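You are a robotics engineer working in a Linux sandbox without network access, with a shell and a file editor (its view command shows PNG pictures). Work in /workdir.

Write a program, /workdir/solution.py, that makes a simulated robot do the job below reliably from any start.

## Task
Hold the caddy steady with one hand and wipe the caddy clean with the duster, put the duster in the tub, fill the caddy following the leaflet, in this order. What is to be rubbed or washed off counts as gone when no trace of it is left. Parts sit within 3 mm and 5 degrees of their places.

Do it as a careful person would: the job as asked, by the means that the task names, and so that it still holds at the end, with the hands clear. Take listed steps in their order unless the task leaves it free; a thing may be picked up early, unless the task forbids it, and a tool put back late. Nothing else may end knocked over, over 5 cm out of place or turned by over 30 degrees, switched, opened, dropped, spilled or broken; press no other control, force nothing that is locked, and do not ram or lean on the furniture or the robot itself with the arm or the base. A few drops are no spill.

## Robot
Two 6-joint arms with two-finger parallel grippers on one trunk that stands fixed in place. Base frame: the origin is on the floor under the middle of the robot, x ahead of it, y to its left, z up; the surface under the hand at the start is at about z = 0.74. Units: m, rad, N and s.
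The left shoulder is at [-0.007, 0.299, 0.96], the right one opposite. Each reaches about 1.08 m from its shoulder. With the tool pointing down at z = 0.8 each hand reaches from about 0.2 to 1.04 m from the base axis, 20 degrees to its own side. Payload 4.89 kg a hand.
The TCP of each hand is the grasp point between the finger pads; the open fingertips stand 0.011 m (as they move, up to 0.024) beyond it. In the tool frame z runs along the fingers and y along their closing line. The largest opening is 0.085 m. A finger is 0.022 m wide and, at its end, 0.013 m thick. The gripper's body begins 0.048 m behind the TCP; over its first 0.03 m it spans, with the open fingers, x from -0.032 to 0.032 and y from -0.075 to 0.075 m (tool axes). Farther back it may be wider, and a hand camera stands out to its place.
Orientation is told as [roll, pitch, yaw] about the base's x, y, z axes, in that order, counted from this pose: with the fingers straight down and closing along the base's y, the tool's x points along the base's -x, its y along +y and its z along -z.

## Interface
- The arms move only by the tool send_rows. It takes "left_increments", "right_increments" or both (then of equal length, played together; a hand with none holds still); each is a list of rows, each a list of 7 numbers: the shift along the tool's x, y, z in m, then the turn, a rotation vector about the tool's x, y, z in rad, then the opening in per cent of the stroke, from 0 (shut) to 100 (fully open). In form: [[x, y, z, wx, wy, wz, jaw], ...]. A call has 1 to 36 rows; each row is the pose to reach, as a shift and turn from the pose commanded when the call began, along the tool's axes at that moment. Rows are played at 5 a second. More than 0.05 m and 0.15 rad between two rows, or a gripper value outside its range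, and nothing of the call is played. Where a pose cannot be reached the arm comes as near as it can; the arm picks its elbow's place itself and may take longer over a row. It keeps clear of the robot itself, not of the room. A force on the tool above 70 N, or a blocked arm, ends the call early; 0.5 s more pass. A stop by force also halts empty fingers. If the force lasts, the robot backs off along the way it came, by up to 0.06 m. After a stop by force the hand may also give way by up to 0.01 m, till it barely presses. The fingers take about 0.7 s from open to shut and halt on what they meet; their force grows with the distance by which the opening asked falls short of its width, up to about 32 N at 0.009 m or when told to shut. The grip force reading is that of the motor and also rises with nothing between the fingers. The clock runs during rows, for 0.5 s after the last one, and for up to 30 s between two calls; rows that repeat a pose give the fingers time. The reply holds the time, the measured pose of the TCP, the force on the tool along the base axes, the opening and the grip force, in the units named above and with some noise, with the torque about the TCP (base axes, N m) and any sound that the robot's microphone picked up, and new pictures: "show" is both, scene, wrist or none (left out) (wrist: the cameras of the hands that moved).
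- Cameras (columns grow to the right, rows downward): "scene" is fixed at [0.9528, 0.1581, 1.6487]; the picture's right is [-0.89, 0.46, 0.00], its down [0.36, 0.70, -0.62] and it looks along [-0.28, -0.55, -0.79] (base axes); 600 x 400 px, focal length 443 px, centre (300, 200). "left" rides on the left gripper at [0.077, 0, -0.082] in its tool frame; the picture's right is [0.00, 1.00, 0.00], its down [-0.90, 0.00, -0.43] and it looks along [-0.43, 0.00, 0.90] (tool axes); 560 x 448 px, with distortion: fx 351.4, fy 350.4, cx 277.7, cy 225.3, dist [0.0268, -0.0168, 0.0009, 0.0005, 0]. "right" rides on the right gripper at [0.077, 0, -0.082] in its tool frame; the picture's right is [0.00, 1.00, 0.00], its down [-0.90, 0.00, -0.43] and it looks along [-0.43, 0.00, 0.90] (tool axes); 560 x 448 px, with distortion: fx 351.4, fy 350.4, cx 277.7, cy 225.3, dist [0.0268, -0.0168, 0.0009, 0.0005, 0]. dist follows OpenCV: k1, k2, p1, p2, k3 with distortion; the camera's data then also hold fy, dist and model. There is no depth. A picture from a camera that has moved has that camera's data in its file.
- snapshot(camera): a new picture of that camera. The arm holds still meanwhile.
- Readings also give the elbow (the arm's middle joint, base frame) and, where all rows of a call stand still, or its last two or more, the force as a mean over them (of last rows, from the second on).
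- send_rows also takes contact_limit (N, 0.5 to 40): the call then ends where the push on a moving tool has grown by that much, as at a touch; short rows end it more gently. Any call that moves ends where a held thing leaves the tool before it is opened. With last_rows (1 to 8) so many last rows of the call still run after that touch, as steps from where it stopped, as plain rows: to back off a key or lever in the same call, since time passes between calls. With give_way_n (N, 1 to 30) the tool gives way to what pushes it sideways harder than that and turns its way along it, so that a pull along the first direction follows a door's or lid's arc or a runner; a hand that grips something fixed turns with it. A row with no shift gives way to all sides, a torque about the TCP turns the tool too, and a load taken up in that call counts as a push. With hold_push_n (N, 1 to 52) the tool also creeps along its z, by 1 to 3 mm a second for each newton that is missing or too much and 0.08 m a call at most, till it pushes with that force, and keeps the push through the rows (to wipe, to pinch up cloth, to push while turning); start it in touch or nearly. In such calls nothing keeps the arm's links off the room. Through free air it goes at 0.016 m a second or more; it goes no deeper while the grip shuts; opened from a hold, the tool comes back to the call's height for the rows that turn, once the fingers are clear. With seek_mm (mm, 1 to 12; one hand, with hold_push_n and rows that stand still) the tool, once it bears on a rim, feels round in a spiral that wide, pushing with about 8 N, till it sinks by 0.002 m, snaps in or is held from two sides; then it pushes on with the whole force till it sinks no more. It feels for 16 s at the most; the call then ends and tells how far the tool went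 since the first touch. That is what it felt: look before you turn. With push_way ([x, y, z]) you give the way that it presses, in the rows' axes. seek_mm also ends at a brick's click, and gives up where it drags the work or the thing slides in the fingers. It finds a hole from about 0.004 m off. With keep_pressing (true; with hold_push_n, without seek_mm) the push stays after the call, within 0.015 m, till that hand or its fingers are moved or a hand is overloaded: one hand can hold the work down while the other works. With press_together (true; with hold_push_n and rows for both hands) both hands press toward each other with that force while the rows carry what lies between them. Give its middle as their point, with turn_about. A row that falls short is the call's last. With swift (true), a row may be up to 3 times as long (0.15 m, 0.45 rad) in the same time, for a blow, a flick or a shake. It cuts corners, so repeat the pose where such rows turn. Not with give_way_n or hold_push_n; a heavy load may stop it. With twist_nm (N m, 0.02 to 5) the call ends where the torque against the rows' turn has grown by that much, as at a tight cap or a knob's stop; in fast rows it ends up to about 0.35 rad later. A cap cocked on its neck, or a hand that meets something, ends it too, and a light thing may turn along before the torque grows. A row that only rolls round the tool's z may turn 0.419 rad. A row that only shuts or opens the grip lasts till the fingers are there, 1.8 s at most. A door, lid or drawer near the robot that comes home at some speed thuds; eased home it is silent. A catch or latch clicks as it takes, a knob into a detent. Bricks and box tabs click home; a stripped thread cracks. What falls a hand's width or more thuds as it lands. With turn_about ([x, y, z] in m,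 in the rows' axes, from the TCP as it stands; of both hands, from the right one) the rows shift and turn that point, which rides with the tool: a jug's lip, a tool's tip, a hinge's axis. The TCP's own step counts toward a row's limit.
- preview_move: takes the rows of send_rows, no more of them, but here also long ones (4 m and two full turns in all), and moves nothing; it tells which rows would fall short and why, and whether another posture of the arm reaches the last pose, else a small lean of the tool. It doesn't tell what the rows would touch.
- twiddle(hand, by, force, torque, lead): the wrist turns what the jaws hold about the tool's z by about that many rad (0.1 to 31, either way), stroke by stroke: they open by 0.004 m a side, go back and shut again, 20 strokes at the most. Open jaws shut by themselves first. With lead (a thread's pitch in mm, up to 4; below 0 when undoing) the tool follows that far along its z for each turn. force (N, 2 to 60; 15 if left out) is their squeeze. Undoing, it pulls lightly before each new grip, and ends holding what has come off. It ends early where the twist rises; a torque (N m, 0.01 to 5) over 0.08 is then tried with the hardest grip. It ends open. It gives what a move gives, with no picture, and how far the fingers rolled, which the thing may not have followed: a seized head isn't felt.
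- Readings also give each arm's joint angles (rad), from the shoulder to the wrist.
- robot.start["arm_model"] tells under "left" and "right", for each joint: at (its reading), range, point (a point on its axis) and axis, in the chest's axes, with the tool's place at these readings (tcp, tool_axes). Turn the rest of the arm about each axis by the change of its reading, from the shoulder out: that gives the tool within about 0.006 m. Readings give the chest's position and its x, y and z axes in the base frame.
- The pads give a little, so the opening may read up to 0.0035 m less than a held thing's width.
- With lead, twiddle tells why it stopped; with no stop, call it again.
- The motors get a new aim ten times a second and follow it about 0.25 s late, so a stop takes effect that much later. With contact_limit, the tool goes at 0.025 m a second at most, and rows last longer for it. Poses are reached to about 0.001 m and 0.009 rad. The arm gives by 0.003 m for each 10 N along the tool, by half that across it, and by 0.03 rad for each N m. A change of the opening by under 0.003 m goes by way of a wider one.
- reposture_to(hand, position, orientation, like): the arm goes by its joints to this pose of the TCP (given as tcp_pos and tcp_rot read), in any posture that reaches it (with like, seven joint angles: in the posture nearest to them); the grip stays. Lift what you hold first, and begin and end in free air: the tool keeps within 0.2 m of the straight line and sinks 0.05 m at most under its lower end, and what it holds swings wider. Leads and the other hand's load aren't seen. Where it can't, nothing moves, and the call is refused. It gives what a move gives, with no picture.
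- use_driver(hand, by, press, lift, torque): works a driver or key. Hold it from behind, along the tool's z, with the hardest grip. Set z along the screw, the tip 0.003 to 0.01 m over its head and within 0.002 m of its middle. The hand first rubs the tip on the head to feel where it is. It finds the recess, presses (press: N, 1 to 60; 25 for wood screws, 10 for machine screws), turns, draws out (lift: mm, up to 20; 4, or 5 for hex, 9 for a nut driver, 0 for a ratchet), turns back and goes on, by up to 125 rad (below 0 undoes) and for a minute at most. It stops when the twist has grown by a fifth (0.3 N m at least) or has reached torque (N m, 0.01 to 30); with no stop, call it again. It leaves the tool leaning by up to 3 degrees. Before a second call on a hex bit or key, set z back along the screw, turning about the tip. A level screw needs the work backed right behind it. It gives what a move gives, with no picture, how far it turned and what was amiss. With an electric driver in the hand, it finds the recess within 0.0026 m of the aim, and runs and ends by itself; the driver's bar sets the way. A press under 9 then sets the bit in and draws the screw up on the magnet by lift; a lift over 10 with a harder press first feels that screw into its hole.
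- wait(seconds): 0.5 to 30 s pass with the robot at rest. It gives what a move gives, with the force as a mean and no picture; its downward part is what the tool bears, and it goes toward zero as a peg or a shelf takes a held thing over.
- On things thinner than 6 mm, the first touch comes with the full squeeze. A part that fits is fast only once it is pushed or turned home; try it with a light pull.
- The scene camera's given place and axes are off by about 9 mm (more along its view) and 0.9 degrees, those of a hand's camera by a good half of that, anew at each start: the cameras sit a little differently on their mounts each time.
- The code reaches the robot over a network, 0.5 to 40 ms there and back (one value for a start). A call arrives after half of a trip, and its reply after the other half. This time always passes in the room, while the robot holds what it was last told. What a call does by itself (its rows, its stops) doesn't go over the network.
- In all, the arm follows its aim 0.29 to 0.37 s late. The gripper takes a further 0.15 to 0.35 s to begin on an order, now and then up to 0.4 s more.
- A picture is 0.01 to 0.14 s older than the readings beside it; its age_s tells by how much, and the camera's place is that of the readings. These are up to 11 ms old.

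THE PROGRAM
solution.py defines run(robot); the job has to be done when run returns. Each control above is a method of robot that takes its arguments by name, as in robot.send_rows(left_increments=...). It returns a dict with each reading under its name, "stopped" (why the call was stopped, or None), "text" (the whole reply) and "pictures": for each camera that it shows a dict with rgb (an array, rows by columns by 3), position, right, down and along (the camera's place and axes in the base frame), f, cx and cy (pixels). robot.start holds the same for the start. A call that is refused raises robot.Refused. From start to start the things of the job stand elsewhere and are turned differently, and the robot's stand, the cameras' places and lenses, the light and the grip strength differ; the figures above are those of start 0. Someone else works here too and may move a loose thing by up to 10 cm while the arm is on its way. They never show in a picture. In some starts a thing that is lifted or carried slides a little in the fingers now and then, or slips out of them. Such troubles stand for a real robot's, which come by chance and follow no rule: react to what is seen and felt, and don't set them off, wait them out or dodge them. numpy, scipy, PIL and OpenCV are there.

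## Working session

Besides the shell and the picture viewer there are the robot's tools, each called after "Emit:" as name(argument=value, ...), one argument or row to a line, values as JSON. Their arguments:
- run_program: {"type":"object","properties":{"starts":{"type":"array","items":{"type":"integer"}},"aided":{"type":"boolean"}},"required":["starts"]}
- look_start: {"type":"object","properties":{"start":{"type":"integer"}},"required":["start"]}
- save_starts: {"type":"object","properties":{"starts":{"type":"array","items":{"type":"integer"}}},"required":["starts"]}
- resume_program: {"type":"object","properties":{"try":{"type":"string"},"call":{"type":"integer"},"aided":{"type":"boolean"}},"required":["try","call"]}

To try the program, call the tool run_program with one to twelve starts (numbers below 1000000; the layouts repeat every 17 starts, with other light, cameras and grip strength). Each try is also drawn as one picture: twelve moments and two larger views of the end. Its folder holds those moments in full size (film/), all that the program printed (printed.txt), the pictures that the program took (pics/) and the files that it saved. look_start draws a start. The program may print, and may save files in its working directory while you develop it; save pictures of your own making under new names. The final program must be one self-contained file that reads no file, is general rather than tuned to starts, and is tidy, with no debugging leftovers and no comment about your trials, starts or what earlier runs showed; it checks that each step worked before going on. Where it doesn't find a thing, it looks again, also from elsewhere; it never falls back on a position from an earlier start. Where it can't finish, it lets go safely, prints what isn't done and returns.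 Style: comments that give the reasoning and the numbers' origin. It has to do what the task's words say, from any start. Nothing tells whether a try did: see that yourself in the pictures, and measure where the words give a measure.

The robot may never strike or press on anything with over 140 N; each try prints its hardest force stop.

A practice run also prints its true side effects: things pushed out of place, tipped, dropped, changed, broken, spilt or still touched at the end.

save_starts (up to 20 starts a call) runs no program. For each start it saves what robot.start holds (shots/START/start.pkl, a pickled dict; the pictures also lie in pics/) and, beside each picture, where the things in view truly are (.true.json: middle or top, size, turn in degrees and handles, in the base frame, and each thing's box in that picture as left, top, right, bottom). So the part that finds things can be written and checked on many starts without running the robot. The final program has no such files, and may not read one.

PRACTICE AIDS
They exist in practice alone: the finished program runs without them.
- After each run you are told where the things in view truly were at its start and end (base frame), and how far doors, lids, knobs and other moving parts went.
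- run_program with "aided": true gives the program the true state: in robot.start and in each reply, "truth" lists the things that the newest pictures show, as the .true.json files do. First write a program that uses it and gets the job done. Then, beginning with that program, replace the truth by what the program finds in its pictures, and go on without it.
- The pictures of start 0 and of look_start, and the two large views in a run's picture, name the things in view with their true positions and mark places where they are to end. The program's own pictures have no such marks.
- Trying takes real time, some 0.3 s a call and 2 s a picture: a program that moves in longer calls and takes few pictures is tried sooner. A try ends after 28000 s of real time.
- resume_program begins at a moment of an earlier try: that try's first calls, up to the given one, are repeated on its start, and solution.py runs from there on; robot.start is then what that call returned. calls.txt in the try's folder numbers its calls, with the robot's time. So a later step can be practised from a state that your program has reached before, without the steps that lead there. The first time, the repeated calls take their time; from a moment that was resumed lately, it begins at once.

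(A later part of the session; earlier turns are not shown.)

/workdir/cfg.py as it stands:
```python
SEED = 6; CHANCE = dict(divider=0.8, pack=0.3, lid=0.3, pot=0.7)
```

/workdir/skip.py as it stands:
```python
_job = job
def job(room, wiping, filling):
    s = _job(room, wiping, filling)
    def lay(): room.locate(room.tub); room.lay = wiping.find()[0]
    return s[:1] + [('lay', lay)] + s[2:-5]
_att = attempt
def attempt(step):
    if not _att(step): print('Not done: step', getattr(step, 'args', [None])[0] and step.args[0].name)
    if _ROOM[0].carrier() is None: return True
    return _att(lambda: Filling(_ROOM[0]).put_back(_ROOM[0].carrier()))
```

Emit:
run_program(
  starts=[52,53,54,55,56,57,58,59,61,62,67,68],
  aided=true,
)

```text
start 52: the program did not end by itself; ended at 17858 s after 18832 calls; force stops 0; side effects: none; picture: runs/031_start52/film.png
truly, at the start (base frame, m): caddy middle [0.752, 0.224, 0.781], turned -88.0 degrees; duster middle [0.724, 0.524, 0.747]; duster tub top [0.923, 0.45, 0.744], turned -89.0 degrees; pocket divider middle [0.963, 0.008, 0.783], turned -90.0 degrees; pocket divider middle [0.963, -0.078, 0.783], turned -90.0 degrees; tissue pack middle [0.776, -0.035, 0.778], turned -89.0 degrees; slotted lid middle [0.685, -0.036, 0.76], turned -89.0 degrees; sugar pot middle [0.888, -0.124, 0.797], turned -90.0 degrees; stirrer pot middle [0.886, 0.052, 0.797], turned -90.0 degrees; toothpick pot middle [0.887, -0.036, 0.797], turned -90.0 degrees; tissue tray middle [0.729, -0.036, 0.746], turned -89.0 degrees; tub middle [0.923, 0.45, 0.767], turned -89.0 degrees
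truly, at the end (base frame, m): caddy middle [0.881, 0.221, 0.781], turned -146.0 degrees; duster middle [0.924, 0.448, 0.77]; pocket divider middle [0.833, 0.224, 0.782], turned -56.0 degrees; tissue pack middle [0.897, 0.194, 0.782], turned -146.0 degrees; slotted lid middle [0.684, -0.039, 0.76], turned -90.0 degrees; sugar pot middle [0.888, -0.124, 0.797], turned -89.0 degrees; stirrer pot middle [0.727, 0.522, 0.792], turned -89.0 degrees; toothpick pot middle [0.887, -0.036, 0.797], turned -89.0 degrees
DROP divider
Setback: the divider slipped out of the right hand
Setback: the left arm was stopped: out of reach
Setback: the fingers missed the divider
Setback: the fingers missed the divider
Setback: the left arm was stopped: out of reach
Setback: no hand can take the divider where it is
Not done: step divider
DROP tissue pack
Setback: the tissue pack slipped out of the left hand
Setback: the tissue pack does not show in its place

start 53: the program ran to its end; ended at 961 s after 386 calls; force stops 0; side effects: none; picture: runs/031_start53/film.png
truly, at the start (base frame, m): caddy middle [0.741, 0.253, 0.781], turned -103.0 degrees; duster middle [0.724, 0.524, 0.747]; duster tub top [0.922, 0.483, 0.744], turned -94.0 degrees; pocket divider middle [0.953, 0.008, 0.783], turned -90.0 degrees; pocket divider middle [0.953, -0.078, 0.783], turned -90.0 degrees; tissue pack middle [0.777, -0.035, 0.778], turned -90.0 degrees; slotted lid middle [0.686, -0.035, 0.76], turned -90.0 degrees; sugar pot middle [0.877, -0.123, 0.797], turned -90.0 degrees; stirrer pot middle [0.877, 0.053, 0.797], turned -90.0 degrees; toothpick pot middle [0.877, -0.035, 0.797], turned -90.0 degrees; tissue tray middle [0.73, -0.035, 0.746], turned -90.0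 degrees; tea towel middle [0.754, 0.812, 0.758]; tub middle [0.922, 0.483, 0.767], turned -94.0 degrees
truly, at the end (base frame, m): caddy middle [0.741, 0.254, 0.781], turned -103.0 degrees; duster middle [0.918, 0.477, 0.765]; pocket divider middle [0.72, 0.297, 0.782], turned -13.0 degrees; pocket divider middle [0.703, 0.224, 0.782], turned -13.0 degrees; tissue pack middle [0.772, 0.247, 0.777], turned -102.0 degrees; slotted lid middle [0.772, 0.247, 0.823], turned -103.0 degrees; sugar pot middle [0.727, 0.332, 0.796], turned 9.0 degrees; stirrer pot middle [0.711, 0.261, 0.796], turned -102.0 degrees; toothpick pot middle [0.694, 0.188, 0.796], turned 109.0 degrees
DROP divider
Setback: the divider slipped out of the left hand
DROP purple pot
Setback: the purple pot slipped out of the right hand
DROP green pot
Setback: the green pot slipped out of the left hand
Done.

start 54: the program ran to its end; ended at 1465 s after 457 calls; force stops 0; side effects: none; picture: runs/031_start54/film.png
truly, at the start (base frame, m): caddy middle [0.748, 0.259, 0.781], turned -92.0 degrees; duster middle [0.724, 0.524, 0.747]; duster tub top [0.91, 0.463, 0.744], turned -89.0 degrees; pocket divider middle [0.962, 0.016, 0.783], turned -92.0 degrees; pocket divider middle [0.958, -0.07, 0.783], turned -92.0 degrees; tissue pack middle [0.777, -0.035, 0.778], turned -90.0 degrees; slotted lid middle [0.686, -0.035, 0.76], turned -90.0 degrees; sugar pot middle [0.881, -0.112, 0.797], turned -92.0 degrees; stirrer pot middle [0.888, 0.064, 0.797], turned -92.0 degrees; toothpick pot middle [0.884, -0.024, 0.797], turned -92.0 degrees
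truly, at the end (base frame, m): caddy middle [0.748, 0.259, 0.781], turned -92.0 degrees; duster middle [0.903, 0.463, 0.765]; tissue pack middle [0.779, 0.258, 0.777], turned -91.0 degrees; slotted lid middle [0.779, 0.258, 0.823], turned -91.0 degrees; sugar pot middle [0.72, 0.334, 0.796], turned 155.0 degrees; stirrer pot middle [0.849, 0.209, 0.765], turned 160.0 degrees; toothpick pot middle [0.715, 0.184, 0.796], turned -125.0 degrees
DROP divider
Setback: the divider slipped out of the right hand
DROP orange pot
Setback: the orange pot slipped out of the left hand
Setback: the orange pot is not where it was
Setback: the orange pot is not where it was
Setback: the orange pot is not where it was
Setback: the orange pot is not where it was
Not done: step divider
DROP divider
Setback: the divider slipped out of the left hand
DROP purple pot
Setback: the purple pot slipped out of the right hand
Setback: the left arm was stopped: out of reach
Setback: the left arm was stopped: out of reach
Setback: the left arm was stopped: out of reach
Setback: the left arm was stopped: out of reach
Setback: the left arm was stopped: out of reach
Setback: the left arm was stopped: out of reach
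Not done: step orange pot
DROP green pot
Setback: the green pot slipped out of the right hand
Done.

start 55: the program ran to its end; ended at 3170 s after 1155 calls; force stops 0; side effects: none; picture: runs/031_start55/film.png
truly, at the start (base frame, m): caddy middle [0.758, 0.244, 0.781], turned -84.0 degrees; duster middle [0.724, 0.524, 0.747]; duster tub top [0.959, 0.438, 0.744], turned -90.0 degrees; pocket divider middle [0.953, 0.008, 0.783], turned -90.0 degrees; pocket divider middle [0.953, -0.078, 0.783], turned -90.0 degrees; tissue pack middle [0.777, -0.035, 0.778], turned -90.0 degrees; slotted lid middle [0.686, -0.035, 0.76], turned -90.0 degrees; sugar pot middle [0.877, -0.123, 0.797], turned -90.0 degrees; stirrer pot middle [0.877, 0.053, 0.797], turned -90.0 degrees; toothpick pot middle [0.877, -0.035, 0.797], turned -90.0 degrees
truly, at the end (base frame, m): caddy middle [0.757, 0.245, 0.781], turned -83.0 degrees; duster middle [0.963, 0.434, 0.769]; duster tub top [0.959, 0.438, 0.744], turned -90.0 degrees; pocket divider middle [0.722, 0.278, 0.782], turned 7.0 degrees; pocket divider middle [0.731, 0.204, 0.782], turned 7.0 degrees; tissue pack middle [0.787, 0.249, 0.777], turned -83.0 degrees; slotted lid middle [0.788, 0.248, 0.823], turned -83.0 degrees; sugar pot middle [0.719, 0.315, 0.796], turned -80.0 degrees; stirrer pot middle [0.805, 0.141, 0.883], turned -87.0 degrees; toothpick pot middle [0.734, 0.167, 0.796], turned -137.0 degrees
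DROP divider
Setback: the divider slipped out of the right hand
DROP divider
Setback: the divider slipped out of the left hand
DROP tissue pack
Setback: the tissue pack slipped out of the left hand
DROP purple pot
Setback: the purple pot slipped out of the right hand
DROP orange pot
Setback: the orange pot slipped out of the left hand
Setback: the orange pot was not found
Setback: the orange pot was not found
Setback: the orange pot was not found
Setback: the orange pot was not found
Setback: the orange pot was not found
Not done: step orange pot
DROP green pot
Setback: the green pot slipped out of the left hand
Done.

start 56: the program ran to its end; ended at 845 s after 348 calls; force stops 0; side effects: none; picture: runs/031_start56/film.png
truly, at the start (base frame, m): caddy middle [0.726, 0.27, 0.781], turned -102.0 degrees; duster middle [0.724, 0.524, 0.747]; duster tub top [0.906, 0.471, 0.744], turned -90.0 degrees; pocket divider middle [0.953, 0.008, 0.783], turned -90.0 degrees; pocket divider middle [0.953, -0.078, 0.783], turned -90.0 degrees; tissue pack middle [0.777, -0.035, 0.778], turned -90.0 degrees; slotted lid middle [0.686, -0.035, 0.76], turned -90.0 degrees; sugar pot middle [0.877, -0.123, 0.797], turned -90.0 degrees; stirrer pot middle [0.877, 0.053, 0.797], turned -90.0 degrees; toothpick pot middle [0.877, -0.035, 0.797], turned -90.0 degrees; tissue tray middle [0.73, -0.035, 0.746], turned -90.0 degrees
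truly, at the end (base frame, m): caddy middle [0.725, 0.27, 0.781], turned -102.0 degrees; duster middle [0.904, 0.466, 0.766]; pocket divider middle [0.703, 0.312, 0.782], turned -12.0 degrees; pocket divider middle [0.687, 0.24, 0.782], turned 168.0 degrees; tissue pack middle [0.757, 0.265, 0.777], turned -101.0 degrees; slotted lid middle [0.756, 0.263, 0.823], turned -101.0 degrees; sugar pot middle [0.708, 0.35, 0.796], turned -101.0 degrees; stirrer pot middle [0.695, 0.277, 0.796], turned -102.0 degrees; toothpick pot middle [0.681, 0.204, 0.796], turned -104.0 degrees
DROP divider
Setback: the divider slipped out of the right hand
DROP divider
Setback: the divider slipped out of the left hand
DROP purple pot
Setback: the purple pot slipped out of the right hand
Done.

start 57: the program did not end by itself; ended at 16153 s after 17939 calls; force stops 0; side effects: caddy stirrer on the floor; picture: runs/031_start57/film.png
truly, at the start (base frame, m): caddy middle [0.741, 0.289, 0.781], turned -81.0 degrees; duster middle [0.724, 0.524, 0.747]; duster tub top [0.92, 0.448, 0.744], turned -91.0 degrees; pocket divider middle [0.953, 0.008, 0.783], turned -90.0 degrees; pocket divider middle [0.953, -0.078, 0.783], turned -90.0 degrees; tissue pack middle [0.777, -0.035, 0.778], turned -90.0 degrees; slotted lid middle [0.686, -0.035, 0.76], turned -90.0 degrees; sugar pot middle [0.877, -0.123, 0.797], turned -90.0 degrees; stirrer pot middle [0.877, 0.053, 0.797], turned -90.0 degrees; toothpick pot middle [0.877, -0.035, 0.797], turned -90.0 degrees; tub middle [0.92, 0.448, 0.767], turned -91.0 degrees
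truly, at the end (base frame, m): caddy middle [0.741, 0.289, 0.781], turned -81.0 degrees; duster middle [0.914, 0.446, 0.765]; pocket divider middle [0.704, 0.321, 0.782], turned -171.0 degrees; pocket divider middle [0.716, 0.248, 0.782], turned 9.0 degrees; tissue pack middle [0.771, 0.294, 0.777], turned -81.0 degrees; slotted lid middle [0.772, 0.294, 0.823], turned -81.0 degrees; sugar pot middle [0.877, -0.123, 0.797], turned -90.0 degrees; stirrer pot middle [0.813, 0.049, 0.026], turned -99.0 degrees; toothpick pot middle [0.722, 0.211, 0.796], turned -81.0 degrees
DROP divider
Setback: the divider slipped out of the right hand
DROP divider
Setback: the divider slipped out of the left hand
DROP tissue pack
Setback: the tissue pack slipped out of the left hand
DROP orange pot
Setback: the orange pot slipped out of the left hand
Setback: the orange pot was not found
Setback: the orange pot was not found
Setback: the orange pot was not found

start 58: the program ran to its end; ended at 1146 s after 448 calls; force stops 0; side effects: none; picture: runs/031_start58/film.png
truly, at the start (base frame, m): caddy middle [0.728, 0.244, 0.781], turned -73.0 degrees; duster middle [0.724, 0.524, 0.747]; duster tub top [0.915, 0.483, 0.744], turned -91.0 degrees; pocket divider middle [0.953, 0.008, 0.783], turned -90.0 degrees; pocket divider middle [0.953, -0.078, 0.783], turned -90.0 degrees; tissue pack middle [0.777, -0.035, 0.778], turned -90.0 degrees; slotted lid middle [0.686, -0.035, 0.76], turned -90.0 degrees; sugar pot middle [0.877, -0.123, 0.797], turned -90.0 degrees; stirrer pot middle [0.877, 0.053, 0.797], turned -90.0 degrees; toothpick pot middle [0.877, -0.035, 0.797], turned -90.0 degrees; tissue tray middle [0.73, -0.035, 0.746], turned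 -90.0 degrees
truly, at the end (base frame, m): caddy middle [0.726, 0.242, 0.781], turned -73.0 degrees; duster middle [0.906, 0.483, 0.766]; pocket divider middle [0.929, 0.004, 0.757], turned -149.0 degrees; pocket divider middle [0.707, 0.198, 0.782], turned -163.0 degrees; tissue pack middle [0.756, 0.251, 0.777], turned -73.0 degrees; slotted lid middle [0.757, 0.251, 0.823], turned -73.0 degrees; sugar pot middle [0.675, 0.305, 0.796], turned -74.0 degrees; stirrer pot middle [0.696, 0.233, 0.796], turned -73.0 degrees; toothpick pot middle [0.717, 0.163, 0.796], turned -73.0 degrees
DROP divider
Setback: the divider slipped out of the right hand
Setback: the divider does not go in
Setback: the divider is not where it was
DROP divider
Setback: the divider slipped out of the left hand
Setback: the right arm was stopped: stopped in row 1 (right hand): the held thing left the tool; the commanded pose is now the measured one
Setback: the right arm was stopped: stopped in row 3 (right hand): the held thing left the tool; the commanded pose is now the measured one
Setback: the fingers missed the divider
Setback: the fingers missed the divider
Setback: the fingers missed the divider
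Not done: step divider
Done.

start 59: the program ran to its end; ended at 4061 s after 1288 calls; force stops 0; side effects: none; picture: runs/031_start59/film.png
truly, at the start (base frame, m): caddy middle [0.745, 0.276, 0.781], turned -83.0 degrees; duster middle [0.724, 0.524, 0.747]; duster tub top [0.911, 0.448, 0.744], turned -88.0 degrees; pocket divider middle [0.953, 0.008, 0.783], turned -90.0 degrees; pocket divider middle [0.953, -0.078, 0.783], turned -90.0 degrees; tissue pack middle [0.777, -0.035, 0.778], turned -90.0 degrees; slotted lid middle [0.686, -0.035, 0.76], turned -90.0 degrees; sugar pot middle [0.877, -0.123, 0.797], turned -90.0 degrees; stirrer pot middle [0.877, 0.053, 0.797], turned -90.0 degrees; toothpick pot middle [0.877, -0.035, 0.797], turned -90.0 degrees; tissue tray middle [0.73, -0.035, 0.746], turned -90.0 degrees
truly, at the end (base frame, m): caddy middle [0.745, 0.277, 0.781], turned -83.0 degrees; duster middle [0.916, 0.449, 0.763]; duster tub top [0.911, 0.448, 0.744], turned -88.0 degrees; pocket divider middle [1.118, -0.092, 0.742], turned 165.0 degrees; pocket divider middle [0.933, -0.019, 0.747], turned 73.0 degrees; tissue pack middle [0.776, 0.282, 0.777], turned -82.0 degrees; slotted lid middle [0.776, 0.281, 0.823], turned -83.0 degrees; sugar pot middle [0.704, 0.346, 0.796], turned 42.0 degrees; stirrer pot middle [0.79, 0.184, 0.883], turned -88.0 degrees; toothpick pot middle [0.724, 0.199, 0.796], turned -108.0 degrees
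DROP divider
Setback: the divider slipped out of the right hand
DROP purple pot
Setback: the purple pot slipped out of the left hand
Setback: the right arm was stopped: out of reach
Setback: the right arm was stopped: stopped in row 3 (right hand): the held thing left the tool; the commanded pose is now the measured one
Setback: the right arm was stopped: out of reach
Setback: the right arm was stopped: stopped in row 3 (right hand): the held thing left the tool; the commanded pose is now the measured one
Not done: step divider
DROP divider
Setback: the divider slipped out of the right hand
Setback: no hand can take the divider where it is
Setback: no hand can take the divider where it is
Setback: no hand can take the divider where it is
Setback: no hand can take the divider where it is
Setback: no hand can take the divider where it is
Not done: step divider
DROP orange pot
Setback: the orange pot slipped out of the left hand
Setback: the orange pot was not found
Setback: the orange pot was not found
Setback: the orange pot was not found
Setback: the orange pot was not found
Setback: the orange pot was not found
Not done: step orange pot
DROP green pot
Setback: the green pot slipped out of the left hand
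Setback: the green pot slipped out of the left hand
Done.

start 61: the program ran to its end; ended at 867 s after 354 calls; force stops 0; side effects: none; picture: runs/031_start61/film.png
truly, at the start (base frame, m): caddy middle [0.756, 0.244, 0.781], turned -92.0 degrees; duster middle [0.724, 0.524, 0.747]; duster tub top [0.914, 0.464, 0.744], turned -93.0 degrees; pocket divider middle [0.961, 0.007, 0.783], turned -90.0 degrees; pocket divider middle [0.962, -0.079, 0.783], turned -90.0 degrees; tissue pack middle [0.777, -0.035, 0.778], turned -90.0 degrees; slotted lid middle [0.686, -0.035, 0.76], turned -90.0 degrees; sugar pot middle [0.886, -0.125, 0.797], turned -90.0 degrees; stirrer pot middle [0.885, 0.051, 0.797], turned -90.0 degrees; toothpick pot middle [0.886, -0.037, 0.797], turned -90.0 degrees; tissue tray middle [0.73, -0.035, 0.746], turned -90.0 degrees
truly, at the end (base frame, m): caddy middle [0.756, 0.244, 0.781], turned -92.0 degrees; duster middle [0.912, 0.458, 0.768]; pocket divider middle [0.724, 0.208, 0.782], turned -2.0 degrees; tissue pack middle [0.787, 0.243, 0.777], turned -92.0 degrees; slotted lid middle [0.788, 0.242, 0.823], turned -92.0 degrees; sugar pot middle [0.728, 0.319, 0.796], turned -102.0 degrees; stirrer pot middle [0.724, 0.245, 0.796], turned -91.0 degrees; toothpick pot middle [0.724, 0.17, 0.796], turned -81.0 degrees
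DROP divider
Setback: the divider slipped out of the right hand
DROP purple pot
Setback: the purple pot slipped out of the right hand
DROP green pot
Setback: the green pot slipped out of the left hand
Setback: the green pot does not show in its place
Setback: the green pot does not show in its place
Setback: the green pot does not show in its place
Setback: the green pot does not show in its place
Setback: the green pot does not show in its place
Not done: step green pot
Done.

start 62: the program ran to its end; ended at 2156 s after 863 calls; force stops 0; side effects: duster tub was pushed out of place; picture: runs/031_start62/film.png
truly, at the start (base frame, m): caddy middle [0.732, 0.267, 0.781], turned -107.0 degrees; duster middle [0.724, 0.524, 0.747]; duster tub top [0.92, 0.455, 0.744], turned -90.0 degrees; pocket divider middle [0.953, 0.008, 0.783], turned -90.0 degrees; pocket divider middle [0.953, -0.078, 0.783], turned -90.0 degrees; tissue pack middle [0.777, -0.035, 0.778], turned -90.0 degrees; slotted lid middle [0.686, -0.035, 0.76], turned -90.0 degrees; sugar pot middle [0.877, -0.123, 0.797], turned -90.0 degrees; stirrer pot middle [0.877, 0.053, 0.797], turned -90.0 degrees; toothpick pot middle [0.877, -0.035, 0.797], turned -90.0 degrees; tissue tray middle [0.73, -0.035, 0.746], turned -90.0 degrees
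truly, at the end (base frame, m): caddy middle [0.821, 0.659, 0.781], turned -124.0 degrees; duster middle [0.73, 0.36, 0.762]; duster tub top [0.725, 0.364, 0.744], turned -15.0 degrees; pocket divider middle [0.776, 0.645, 0.782], turned -33.0 degrees; tissue pack middle [0.854, 0.649, 0.783], turned -124.0 degrees; slotted lid middle [0.687, -0.038, 0.76], turned -90.0 degrees; stirrer pot middle [0.795, 0.676, 0.796], turned -65.0 degrees; toothpick pot middle [0.754, 0.614, 0.796], turned 168.0 degrees
DROP divider
Setback: the divider slipped out of the right hand
DROP divider
Setback: the divider slipped out of the left hand
Setback: the divider is not where it was
Setback: the divider is not where it was
Setback: the divider is not where it was
Setback: the divider is not where it was
Setback: the divider is not where it was
Not done: step divider
Setback: the tissue pack does not show in its place
Setback: the tissue pack does not show in its place
Setback: the tissue pack does not show in its place
Setback: the tissue pack does not show in its place
Setback: the tissue pack does not show in its place
Setback: the tissue pack does not show in its place
Not done: step tissue pack
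Setback: the caddy is not where it was
Setback: the caddy is not where it was
Setback: the caddy is not where it was
Setback: the caddy is not where it was
Setback: something is in the way of the lid
Setback: the caddy is not where it was
Not done: step lid
DROP purple pot
Setback: the purple pot slipped out of the left hand
Setback: the caddy is not where it was
Setback: something is in the way of the purple pot
Setback: the purple pot is not where it was
DROP orange pot
Setback: the orange pot slipped out of the left hand
Setback: the orange pot is not where it was
DROP green pot
Setback: the green pot slipped out of the left hand
Done.

start 67: the program ran to its end; ended at 3385 s after 1177 calls; force stops 0; side effects: caddy stirrer on the floor; picture: runs/031_start67/film.png
truly, at the start (base frame, m): caddy middle [0.687, -0.334, 0.781], turned -144.0 degrees; duster middle [0.883, -0.141, 0.747]; duster tub top [0.978, -0.329, 0.744], turned -134.0 degrees; pocket divider middle [0.691, -0.679, 0.783], turned -134.0 degrees; pocket divider middle [0.631, -0.741, 0.783], turned -134.0 degrees; tissue pack middle [0.527, -0.579, 0.778], turned -132.0 degrees; slotted lid middle [0.46, -0.518, 0.76], turned -132.0 degrees; sugar pot middle [0.545, -0.72, 0.797], turned -134.0 degrees; stirrer pot middle [0.668, -0.594, 0.797], turned -134.0 degrees; toothpick pot middle [0.606, -0.657, 0.797], turned -134.0 degrees; tissue tray middle [0.492, -0.548, 0.746], turned -132.0 degrees; pot tray middle [0.626, -0.676, 0.75], turned -134.0 degrees
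truly, at the end (base frame, m): caddy middle [0.686, -0.334, 0.781], turned -144.0 degrees; duster middle [0.978, -0.33, 0.765]; pocket divider middle [0.638, -0.33, 0.782], turned -54.0 degrees; tissue pack middle [0.705, -0.359, 0.777], turned -144.0 degrees; slotted lid middle [0.705, -0.359, 0.823], turned -144.0 degrees; sugar pot middle [0.728, -0.265, 0.796], turned -145.0 degrees; stirrer pot middle [0.641, 0.137, 0.026], turned -117.0 degrees; toothpick pot middle [0.609, -0.352, 0.796], turned -145.0 degrees; tissue tray middle [0.492, -0.548, 0.746], turned -132.0 degrees; pot tray middle [0.626, -0.677, 0.75], turned -134.0 degrees
DROP divider
Setback: the divider slipped out of the right hand
Setback: the divider is not where it was
Setback: the fingers missed the divider
DROP orange pot
Setback: the orange pot slipped out of the right hand
Setback: the divider slipped out of the right hand
Setback: the tissue pack slipped out of the right hand
Setback: the orange pot was not found
Setback: the orange pot was not found
Setback: the orange pot was not found
Setback: the orange pot was not found
Setback: the orange pot was not found
Setback: the orange pot was not found
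Not done: step orange pot
Done.

start 68: the program ran to its end; ended at 1407 s after 511 calls; force stops 0; side effects: none; picture: runs/031_start68/film.png
truly, at the start (base frame, m): caddy middle [0.708, -0.338, 0.781], turned -131.0 degrees; duster middle [0.883, -0.141, 0.747]; duster tub top [0.96, -0.336, 0.744], turned -134.0 degrees; pocket divider middle [0.685, -0.674, 0.783], turned -136.0 degrees; pocket divider middle [0.623, -0.733, 0.783], turned -136.0 degrees; tissue pack middle [0.525, -0.574, 0.778], turned -135.0 degrees; slotted lid middle [0.461, -0.51, 0.76], turned -135.0 degrees; sugar pot middle [0.538, -0.709, 0.797], turned -136.0 degrees; stirrer pot middle [0.665, -0.588, 0.797], turned -136.0 degrees; toothpick pot middle [0.601, -0.649, 0.797], turned -136.0 degrees; tissue tray middle [0.492, -0.541, 0.746], turned -135.0 degrees; pot tray middle [0.621, -0.669, 0.75], turned -136.0 degrees
truly, at the end (base frame, m): caddy middle [0.709, -0.339, 0.781], turned -131.0 degrees; duster middle [0.957, -0.335, 0.769]; duster tub top [0.96, -0.336, 0.744], turned -134.0 degrees; pocket divider middle [0.738, -0.506, 0.768], turned -135.0 degrees; pocket divider middle [0.652, -0.66, 0.756], turned -42.0 degrees; tissue pack middle [0.733, -0.359, 0.777], turned -131.0 degrees; slotted lid middle [0.733, -0.36, 0.823], turned -131.0 degrees; sugar pot middle [0.734, -0.263, 0.796], turned -131.0 degrees; stirrer pot middle [0.686, -0.32, 0.796], turned -37.0 degrees; toothpick pot middle [0.636, -0.375, 0.796], turned -18.0 degrees; tissue tray middle [0.49, -0.539, 0.746], turned -135.0 degrees; pot tray middle [0.621, -0.669, 0.75], turned -136.0 degrees
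DROP divider
Setback: the divider slipped out of the right hand
DROP purple pot
Setback: the purple pot slipped out of the right hand
DROP green pot
Setback: the green pot slipped out of the right hand
Setback: the divider is not where it was
Setback: the divider is not where it was
Setback: the divider is not where it was
Not done: step divider
DROP divider
Setback: the divider slipped out of the right hand
Setback: the divider is not where it was
Setback: the fingers missed the divider
Setback: the divider is not where it was
Setback: the fingers missed the divider
Setback: the divider is not where it was
Not done: step divider
Setback: the caddy is not where it was
Setback: the caddy is not where it was
Setback: the purple pot slipped out of the left hand
Setback: the purple pot slipped out of the right hand
DROP orange pot
Setback: the orange pot slipped out of the right hand
Done.
```

```bash
cd /workdir; for s in 52 57; do wc -l runs/031_start$s/log.txt; tail -n 6 runs/031_start$s/log.txt | cut -c1-200; grep -v "reply send_rows" runs/031_start$s/log.txt | tail -n 8 | cut -c1-200; tail -n 3 runs/031_start$s/calls.txt; done
```

```text
18804 runs/031_start52/log.txt
[17852.9 27985s c18827]   reply send_rows None ['left hand out of reach, approached as fa']
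[17853.8 27987s c18828]   reply send_rows None ['left hand out of reach, approached as fa']
[17854.7 27989s c18829]   reply send_rows None ['left hand out of reach, approached as fa']
[17855.6 27991s c18830]   reply send_rows None ['left hand out of reach, approached as fa']
[17856.5 27993s c18831]   reply send_rows None ['left hand out of reach, approached as fa']
[17857.4 27994s c18832]   reply send_rows None ['left hand out of reach, approached as fa']
[1146.4 4891s c358]   sight v108 tissue pack
[1149.6 4895s c360]   sight v109 tissue pack
[1165.1 4919s c367] STUDY 110 tissue pack [0.911 0.186 0.77 ] (array([0.896, 0.185, 0.795]), array([-0.05,  0.3 ,  0.95]), np.float64(0.45)) [([0.897, 0.194, 0.782], 3)]
[1184.8 4928s c370]   sight v113 tissue pack
[1201.8 4951s c377] STUDY 114 tissue pack [0.911 0.212 0.77 ] (array([0.893, 0.185, 0.804]), array([-0.2 ,  0.21,  0.96]), np.float64(0.38)) [([0.897, 0.194, 0.782], 3)]
[1215.5 4958s c379]   sight v117 tissue pack
[1232.4 4979s c386] STUDY 118 tissue pack [0.898 0.163 0.77 ] (array([0.899, 0.187, 0.8  ]), array([-0.18,  0.26,  0.95]), np.float64(0.47)) [([0.897, 0.194, 0.782], 3)]
[1249.9 4989s c389]   sight v121 tissue pack
18830 17856.5 s send_rows
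18831 17857.4 s send_rows
18832 17858.2 s send_rows
17657 runs/031_start57/log.txt
[16147.6 27986s c17934]   reply send_rows None ['left hand out of reach, approached as fa']
[16148.5 27988s c17935]   reply send_rows None ['left hand out of reach, approached as fa']
[16149.3 27991s c17936]   reply send_rows None ['left hand out of reach, approached as fa']
[16150.1 27993s c17937]   reply send_rows None ['left hand out of reach, approached as fa']
[16150.9 27995s c17938]   reply send_rows None ['left hand out of reach, approached as fa']
[16151.7 27997s c17939]   reply send_rows None ['left hand out of reach, approached as fa']
[1869.3 3284s c671]   sight v224 orange pot
[1885.0 3312s c678] STUDY 225 orange pot [0.538 0.075 0.77 ] None [([0.813, 0.049, 0.026], 90)]
[1906.0 3341s c685] STUDY 228 orange pot [0.492 0.12  0.77 ] None [([0.813, 0.049, 0.026], 90)]
[1918.2 3351s c688]   sight v231 orange pot
[1925.5 3360s c691]   sight v232 orange pot
[1942.1 3379s c698] STUDY 233 orange pot [0.601 0.289 0.77 ] (array([0.495, 0.182, 0.808]), array([-0.3 ,  0.74,  0.61]), np.float64(0.12)) [([0.813, 0.049, 0.026], 90)]
[1952.8 3386s c701]   sight v236 orange pot
[1964.7 3423s c711] STUDY 237 orange pot [0.089 0.609 0.77 ] (array([0.182, 0.61 , 0.832]), array([-0.54,  0.55,  0.64]), np.float64(0.31)) [([0.813, 0.049, 0.026], 90)]
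17937 16150.9 s send_rows
17938 16151.7 s send_rows
17939 16152.5 s send_rows
```

```bash
cd /workdir; ls; cat build.sh; wc -l p?_*.py dev.py skip.py drop.py cfg.py; cat p2_arm.py
```

```text
__pycache__
base.py
build.sh
cfg.py
col.py
collect.py
dev.py
dm.py
drop.py
dropd.py
e1.py
e2.py
e3.py
e4.py
ed.py
f1.py
f2.py
f3.py
f4.py
f5.py
fal.py
g1.py
g2.py
g3.py
geo.py
kin.py
leaf.py
lv.py
m1.py
m2.py
m3.py
mont.py
my
p1_vision.py
p2_arm.py
p3_job.py
pics
probe.py
probe2.py
runs
shots
skip.py
solution.py
start0
t1.py
t10.py
t11.py
t12.py
t13.py
t14.py
t15.py
t16.py
t17.py
t18.py
t19.py
t2.py
t20.py
t3.py
t4.py
t5.py
t6.py
t7.py
t8.py
t9.py
tab.py
#!/bin/sh
# build.sh [extra files]: the program, with development wrappers appended
cd /workdir && cat p1_vision.py p2_arm.py p3_job.py "$@" > solution.py && python3 -m py_compile solution.py
  651 p1_vision.py
  239 p2_arm.py
  861 p3_job.py
  104 dev.py
   10 skip.py
   23 drop.py
    1 cfg.py
 1889 total


# ---------------------------------------------------------------------- arms

class Setback(Exception):
    """A step went wrong in a way that another attempt may mend."""


DOWN = np.diag([-1.0, 1.0, -1.0])       # the tool's axes at orientation [0, 0, 0]
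CAMERA = np.array([0.077, 0.0, -0.082])  # its place and line of sight in the tool frame
SIGHT = np.array([-0.43, 0.0, 0.90])
STROKE = 0.085


def attitude(azimuth, lean=0.0, spin=0.0):
    """Tool axes that lean from straight down towards an azimuth; spin 0 has the camera behind."""
    return turn(UP * azimuth) @ turn((0, -lean, 0)) @ turn(UP * spin) @ DOWN


def fingertip(width):
    """How far the fingertips stand beyond the TCP (felt on the table at six openings)."""
    return float(np.interp(width, [0.017, 0.034, 0.051, 0.068, 0.085],
                           [0.024, 0.023, 0.021, 0.017, 0.011]))


def tips_at(point, axes, width):
    """The tool pose that has the middle of the fingertips at a point."""
    return pose(point - axes[:, 2] * fingertip(width), axes)


def camera_on(point, distance, axes):
    """The tool pose that has a point in the middle of the picture, this far from the camera."""
    return pose(point - axes @ (CAMERA + distance * SIGHT), axes)


def hand_boxes(width):
    """The hand in the tool frame: fingers, their links, then body, wrist, plug and camera."""
    tip, y, boxes = fingertip(width), width / 2, []
    for x, outer, back, front in ((0.011, y + 0.013, 0.040, 0.0), (0.020, y + 0.021, 0.055, 0.031),
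                                  (0.020, 0.6 * y + 0.05, 0.090, 0.047)):
        boxes += [((-x, y, tip - back), (x, outer, tip - front)),
                  ((-x, -outer, tip - back), (x, -y, tip - front))]
    return np.array(boxes + [((-0.035, -0.045, -0.2), (0.035, 0.045, -0.048)),
                             ((-0.055, -0.055, -0.3), (0.055, 0.055, -0.16)),
                             ((-0.058, -0.03, -0.125), (0, 0.03, -0.085)),
                             ((0, -0.02, -0.113), (0.095, 0.02, -0.087))])


def subdivide(poses, step, twist):
    """The poses after the first, with as many between them as the row limits need."""
    rows = []
    for a, b in zip(poses, poses[1:]):
        shift, rotation = b[:3, 3] - a[:3, 3], turn_of(inverse(a) @ b)
        count = int(np.ceil(max(length(shift) / step, length(rotation) / twist, 0.5)))
        rows += [pose(a[:3, 3] + shift * k / count, a[:3, :3] @ turn(rotation * k / count))
                 for k in range(1, count + 1)]
    return rows


class Arm:
    """One arm with its hand and camera."""
    # From the arm model: the wrist's centre lies HAND behind the TCP, WRIST beyond the
    # forearm's end and SIDEWAYS inside the arm's plane. STRETCH leaves the elbow bent
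    # by 0.27 rad and SPIN keeps 0.1 rad from the last joint's stop. FOLD keeps the arm
    # off the trunk and BERTH the wrist off the other arm, as found with preview_move.
    HAND, WRIST, SIDEWAYS = 0.242, 0.100, 0.134
    STRETCH, SPIN, FOLD, BERTH = 0.8095, 2.95, 0.29, 0.35

    def __init__(self, robot, name, readings):
        self.robot, self.name, self.readings = robot, name, readings
        self.side = 1 if name == 'left' else -1
        self.shoulder = (np.array(robot.start['arm_model'][name]['point'][0])
                         + robot.start['chest position'])
        self.aim, self.opening = self.tool, STROKE      # as last commanded
        self.ceiling = ALOFT                # the height at which it passes over everything
        self.mount = None                   # the camera's offset from its given place
        self.load, self.hold = None, None   # the thing held and its pose in the tool frame
        self.span = 0.0                     # the load's width between the fingers

    @property
    def tool(self):
        angles = self.readings[self.name + '_tcp_rot']
        return pose(self.readings[self.name + '_tcp_pos'],
                    Rotation.from_euler('xyz', angles).as_matrix() @ DOWN)

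    @property
    def width(self):
        return self.readings[self.name + '_width']

    def wrist(self, tool):
        return tool[:3, 3] - self.HAND * tool[:3, 2]

    def linkage(self, wrist, pointing):
        """The axis of the last joint but one, and how far the arm is stretched."""
        out = wrist - self.shoulder
        heading = bearing(out) + self.side * np.arcsin(min(1, self.SIDEWAYS / length(out[:2])))
        normal = np.array([-np.sin(heading), np.cos(heading), 0])
        axis = np.cross(pointing, normal)
        axis /= length(axis)
        return axis, length(out - self.WRIST * axis + self.side * self.SIDEWAYS * normal)

    def posture(self, tool):
        """The arm's stretch and the last joint's angle at a tool pose."""
        axis, stretch = self.linkage(self.wrist(tool), tool[:3, 2])
        return stretch, np.arctan2(-axis @ tool[:3, 1], -axis @ tool[:3, 0])

    def reaches(self, tool, spare=0.0):
        stretch, spin = self.posture(tool)
        berth = length((self.wrist(tool) - self.shoulder * (1, -1, 1))[:2])
        return (self.FOLD <= stretch <= self.STRETCH - spare and abs(spin) <= self.SPIN
                and berth >= self.BERTH)

    def within_reach(self, tool):
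        """The pose, drawn level towards the shoulder if the arm is too short for it."""
        for _ in range(3):
            inward = (self.shoulder - self.wrist(tool)) * (1, 1, 0)
            tool = shifted(tool, inward / length(inward)
                           * max(0, self.posture(tool)[0] - self.STRETCH))
        return tool

    def aloft(self, tool):
        """The pose, raised till the hand and its load pass over everything."""
        points = lattice(hand_boxes(self.width), 2)
        if self.load:
            points = np.vstack([points, apply(self.hold, lattice(self.load.shape.boxes, 2))])
        rise = self.ceiling - apply(tool, points)[:, 2].min()
        return self.within_reach(shifted(tool, UP * max(0, rise)))

    def run(self, poses, opening=None, step=0.04, twist=0.135, **options):
        """Move through tool poses; tells whether the arm went all the way unstopped."""
        if opening is not None:
            self.opening = opening
        jaw = float(np.clip(100 * self.opening / STROKE, 0, 100))
        rows = subdivide([self.aim, *poses], step, twist)
        while rows:
            batch = rows[:22]       # 22 rows turn by less than half a turn
            moves = [inverse(self.aim) @ row for row in batch]
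            moves = [[*move[:3, 3].tolist(), *turn_of(move).tolist(), jaw] for move in moves]
            try:
                reply = self.robot.send_rows(**options, **{self.name + '_increments': moves})
            except self.robot.Refused as refusal:
                raise Setback(f'the {self.name} arm refused a move: {refusal}') from refusal
            self.readings.update(reply)
            # After a stop, a push or a shortfall the robot counts from where the hand is.
            # Otherwise an error of up to 2 mm is mostly the joints' friction, anew with each
            # move, so only a part of that is taken as an error of the aim.
            error = inverse(batch[-1]) @ self.tool
            shift, rotation = error[:3, 3], turn_of(error)
            short = length(shift) > 0.012 or length(rotation) > 0.04
            if not (short or self.readings['stopped'] or 'hold_push_n' in options):
                shift, rotation = shift * (1 - 0.0014 / max(length(shift), 0.002)), 0.3 * rotation
            self.aim = batch[-1] @ pose(shift, turn(rotation))
            rows = subdivide([self.aim, *rows[22:]], step, twist)
            if self.load and self.width < max(0.0015, self.span - 0.012):
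                lost, self.load = self.load, None
                lost.pose = self.tool @ self.hold
                raise Setback(f'the {lost.name} slipped out of the {self.name} hand')
            if self.readings['stopped']:
                return False
        return not short or 'hold_push_n' in options

    def move(self, *poses, **options):
        if not self.run(poses, **options):
            raise Setback(f'the {self.name} arm was stopped: '
                          + (self.readings['stopped'] or 'out of reach'))

    def press(self, poses, force, way, **options):
        """Move through poses while the tool pushes with a force along a direction of the room."""
        self.move(*poses, hold_push_n=force, push_way=(way @ self.aim[:3, :3]).tolist(), **options)

    def feel(self, target, limit, step=0.003):
        """Go slowly to a pose; tells whether a touch of `limit` newtons came first."""
        if not self.run([target], step=step, contact_limit=limit) and not self.readings['stopped']:
            raise Setback(f'the {self.name} arm fell short')
        return bool(self.readings['stopped'])

    def true_up(self, target):
        """Take out the level error, up to 2 mm, that the joints' friction leaves after a move."""
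        for _ in range(3):
            miss = (target - self.tool)[:3, 3] * (1, 1, 0)
            if length(miss) > 0.0006:
                self.move(shifted(self.aim, 0.8 * miss))

    def travel(self, target, opening=None):
        """Go up, over everything and down to a pose, and come to rest there.

        The wrist goes straight and the last joint turns evenly, so the whole way
        is within reach and never crosses that joint's stop.
        """
        ends = self.aloft(self.aim), self.aloft(target)
        states = [np.r_[self.wrist(end), end[:3, 2], self.posture(end)[1]] for end in ends]
        change = states[1] - states[0]
        step = 0.03 if self.load else 0.04
        count = int(np.ceil(max(apart(*ends) / step, length(change[:3]) / step,
                                (abs(change[6]) + length(change[3:6])) / 0.12, 1)))
        way = [ends[0]]
        for share in np.arange(1, count) / count:
            wrist, pointing, (spin,) = np.split(states[0] + share * change, [3, 6])
            pointing /= length(pointing)
            x = -turn(-pointing * spin) @ self.linkage(wrist, pointing)[0]
            way.append(self.aloft(pose(wrist + self.HAND * pointing,
                                       np.c_[x, np.cross(pointing, x), pointing])))
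        self.move(*way, ends[1], target, target, target, opening=opening, step=step * 1.15)

    def grip(self, opening):
        """Set the fingers; a row that does nothing else lasts till they are there."""
        self.move(self.aim, opening=opening)

    def release(self, opening, rise):
        self.load = None
        self.grip(opening)
        self.move(self.within_reach(shifted(self.aim, UP * rise)), step=0.01)

    def leaning(self, point, width, closing=None):
        """The most upright pose within reach that has the fingertips at a point.

        The fingers close across the lean, so that both stand equally high, or else
        along the azimuth `closing`.
        """
        azimuth = bearing(point - self.shoulder)
        spin = 0.0 if closing is None else wrap(closing - np.pi / 2 - azimuth, np.pi)
        for lean in np.arange(0, 0.8, 0.04):
            tool = tips_at(point, attitude(azimuth, lean, spin), width)
            if self.reaches(shifted(tool, UP * 0.08), 0.005):
                return tool
        raise Setback(f'the {self.name} arm is too short')

    def viewpoint(self, point, distance, spin=0.0, least_lean=-0.2):
        """The most upright pose within reach that has a point in the middle of the picture."""
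        for lean in np.arange(least_lean, 0.8, 0.05):
            tool = camera_on(point, distance, attitude(bearing(point - self.shoulder), lean, spin))
            if self.reaches(tool):
                break
        return tool

    def park(self):
        rest = pose(self.shoulder + (0.29, 0.13 * self.side, 0.09), attitude(0.0))
        if length(self.tool[:3, 3] - rest[:3, 3]) > 0.02:
            self.travel(rest)
```

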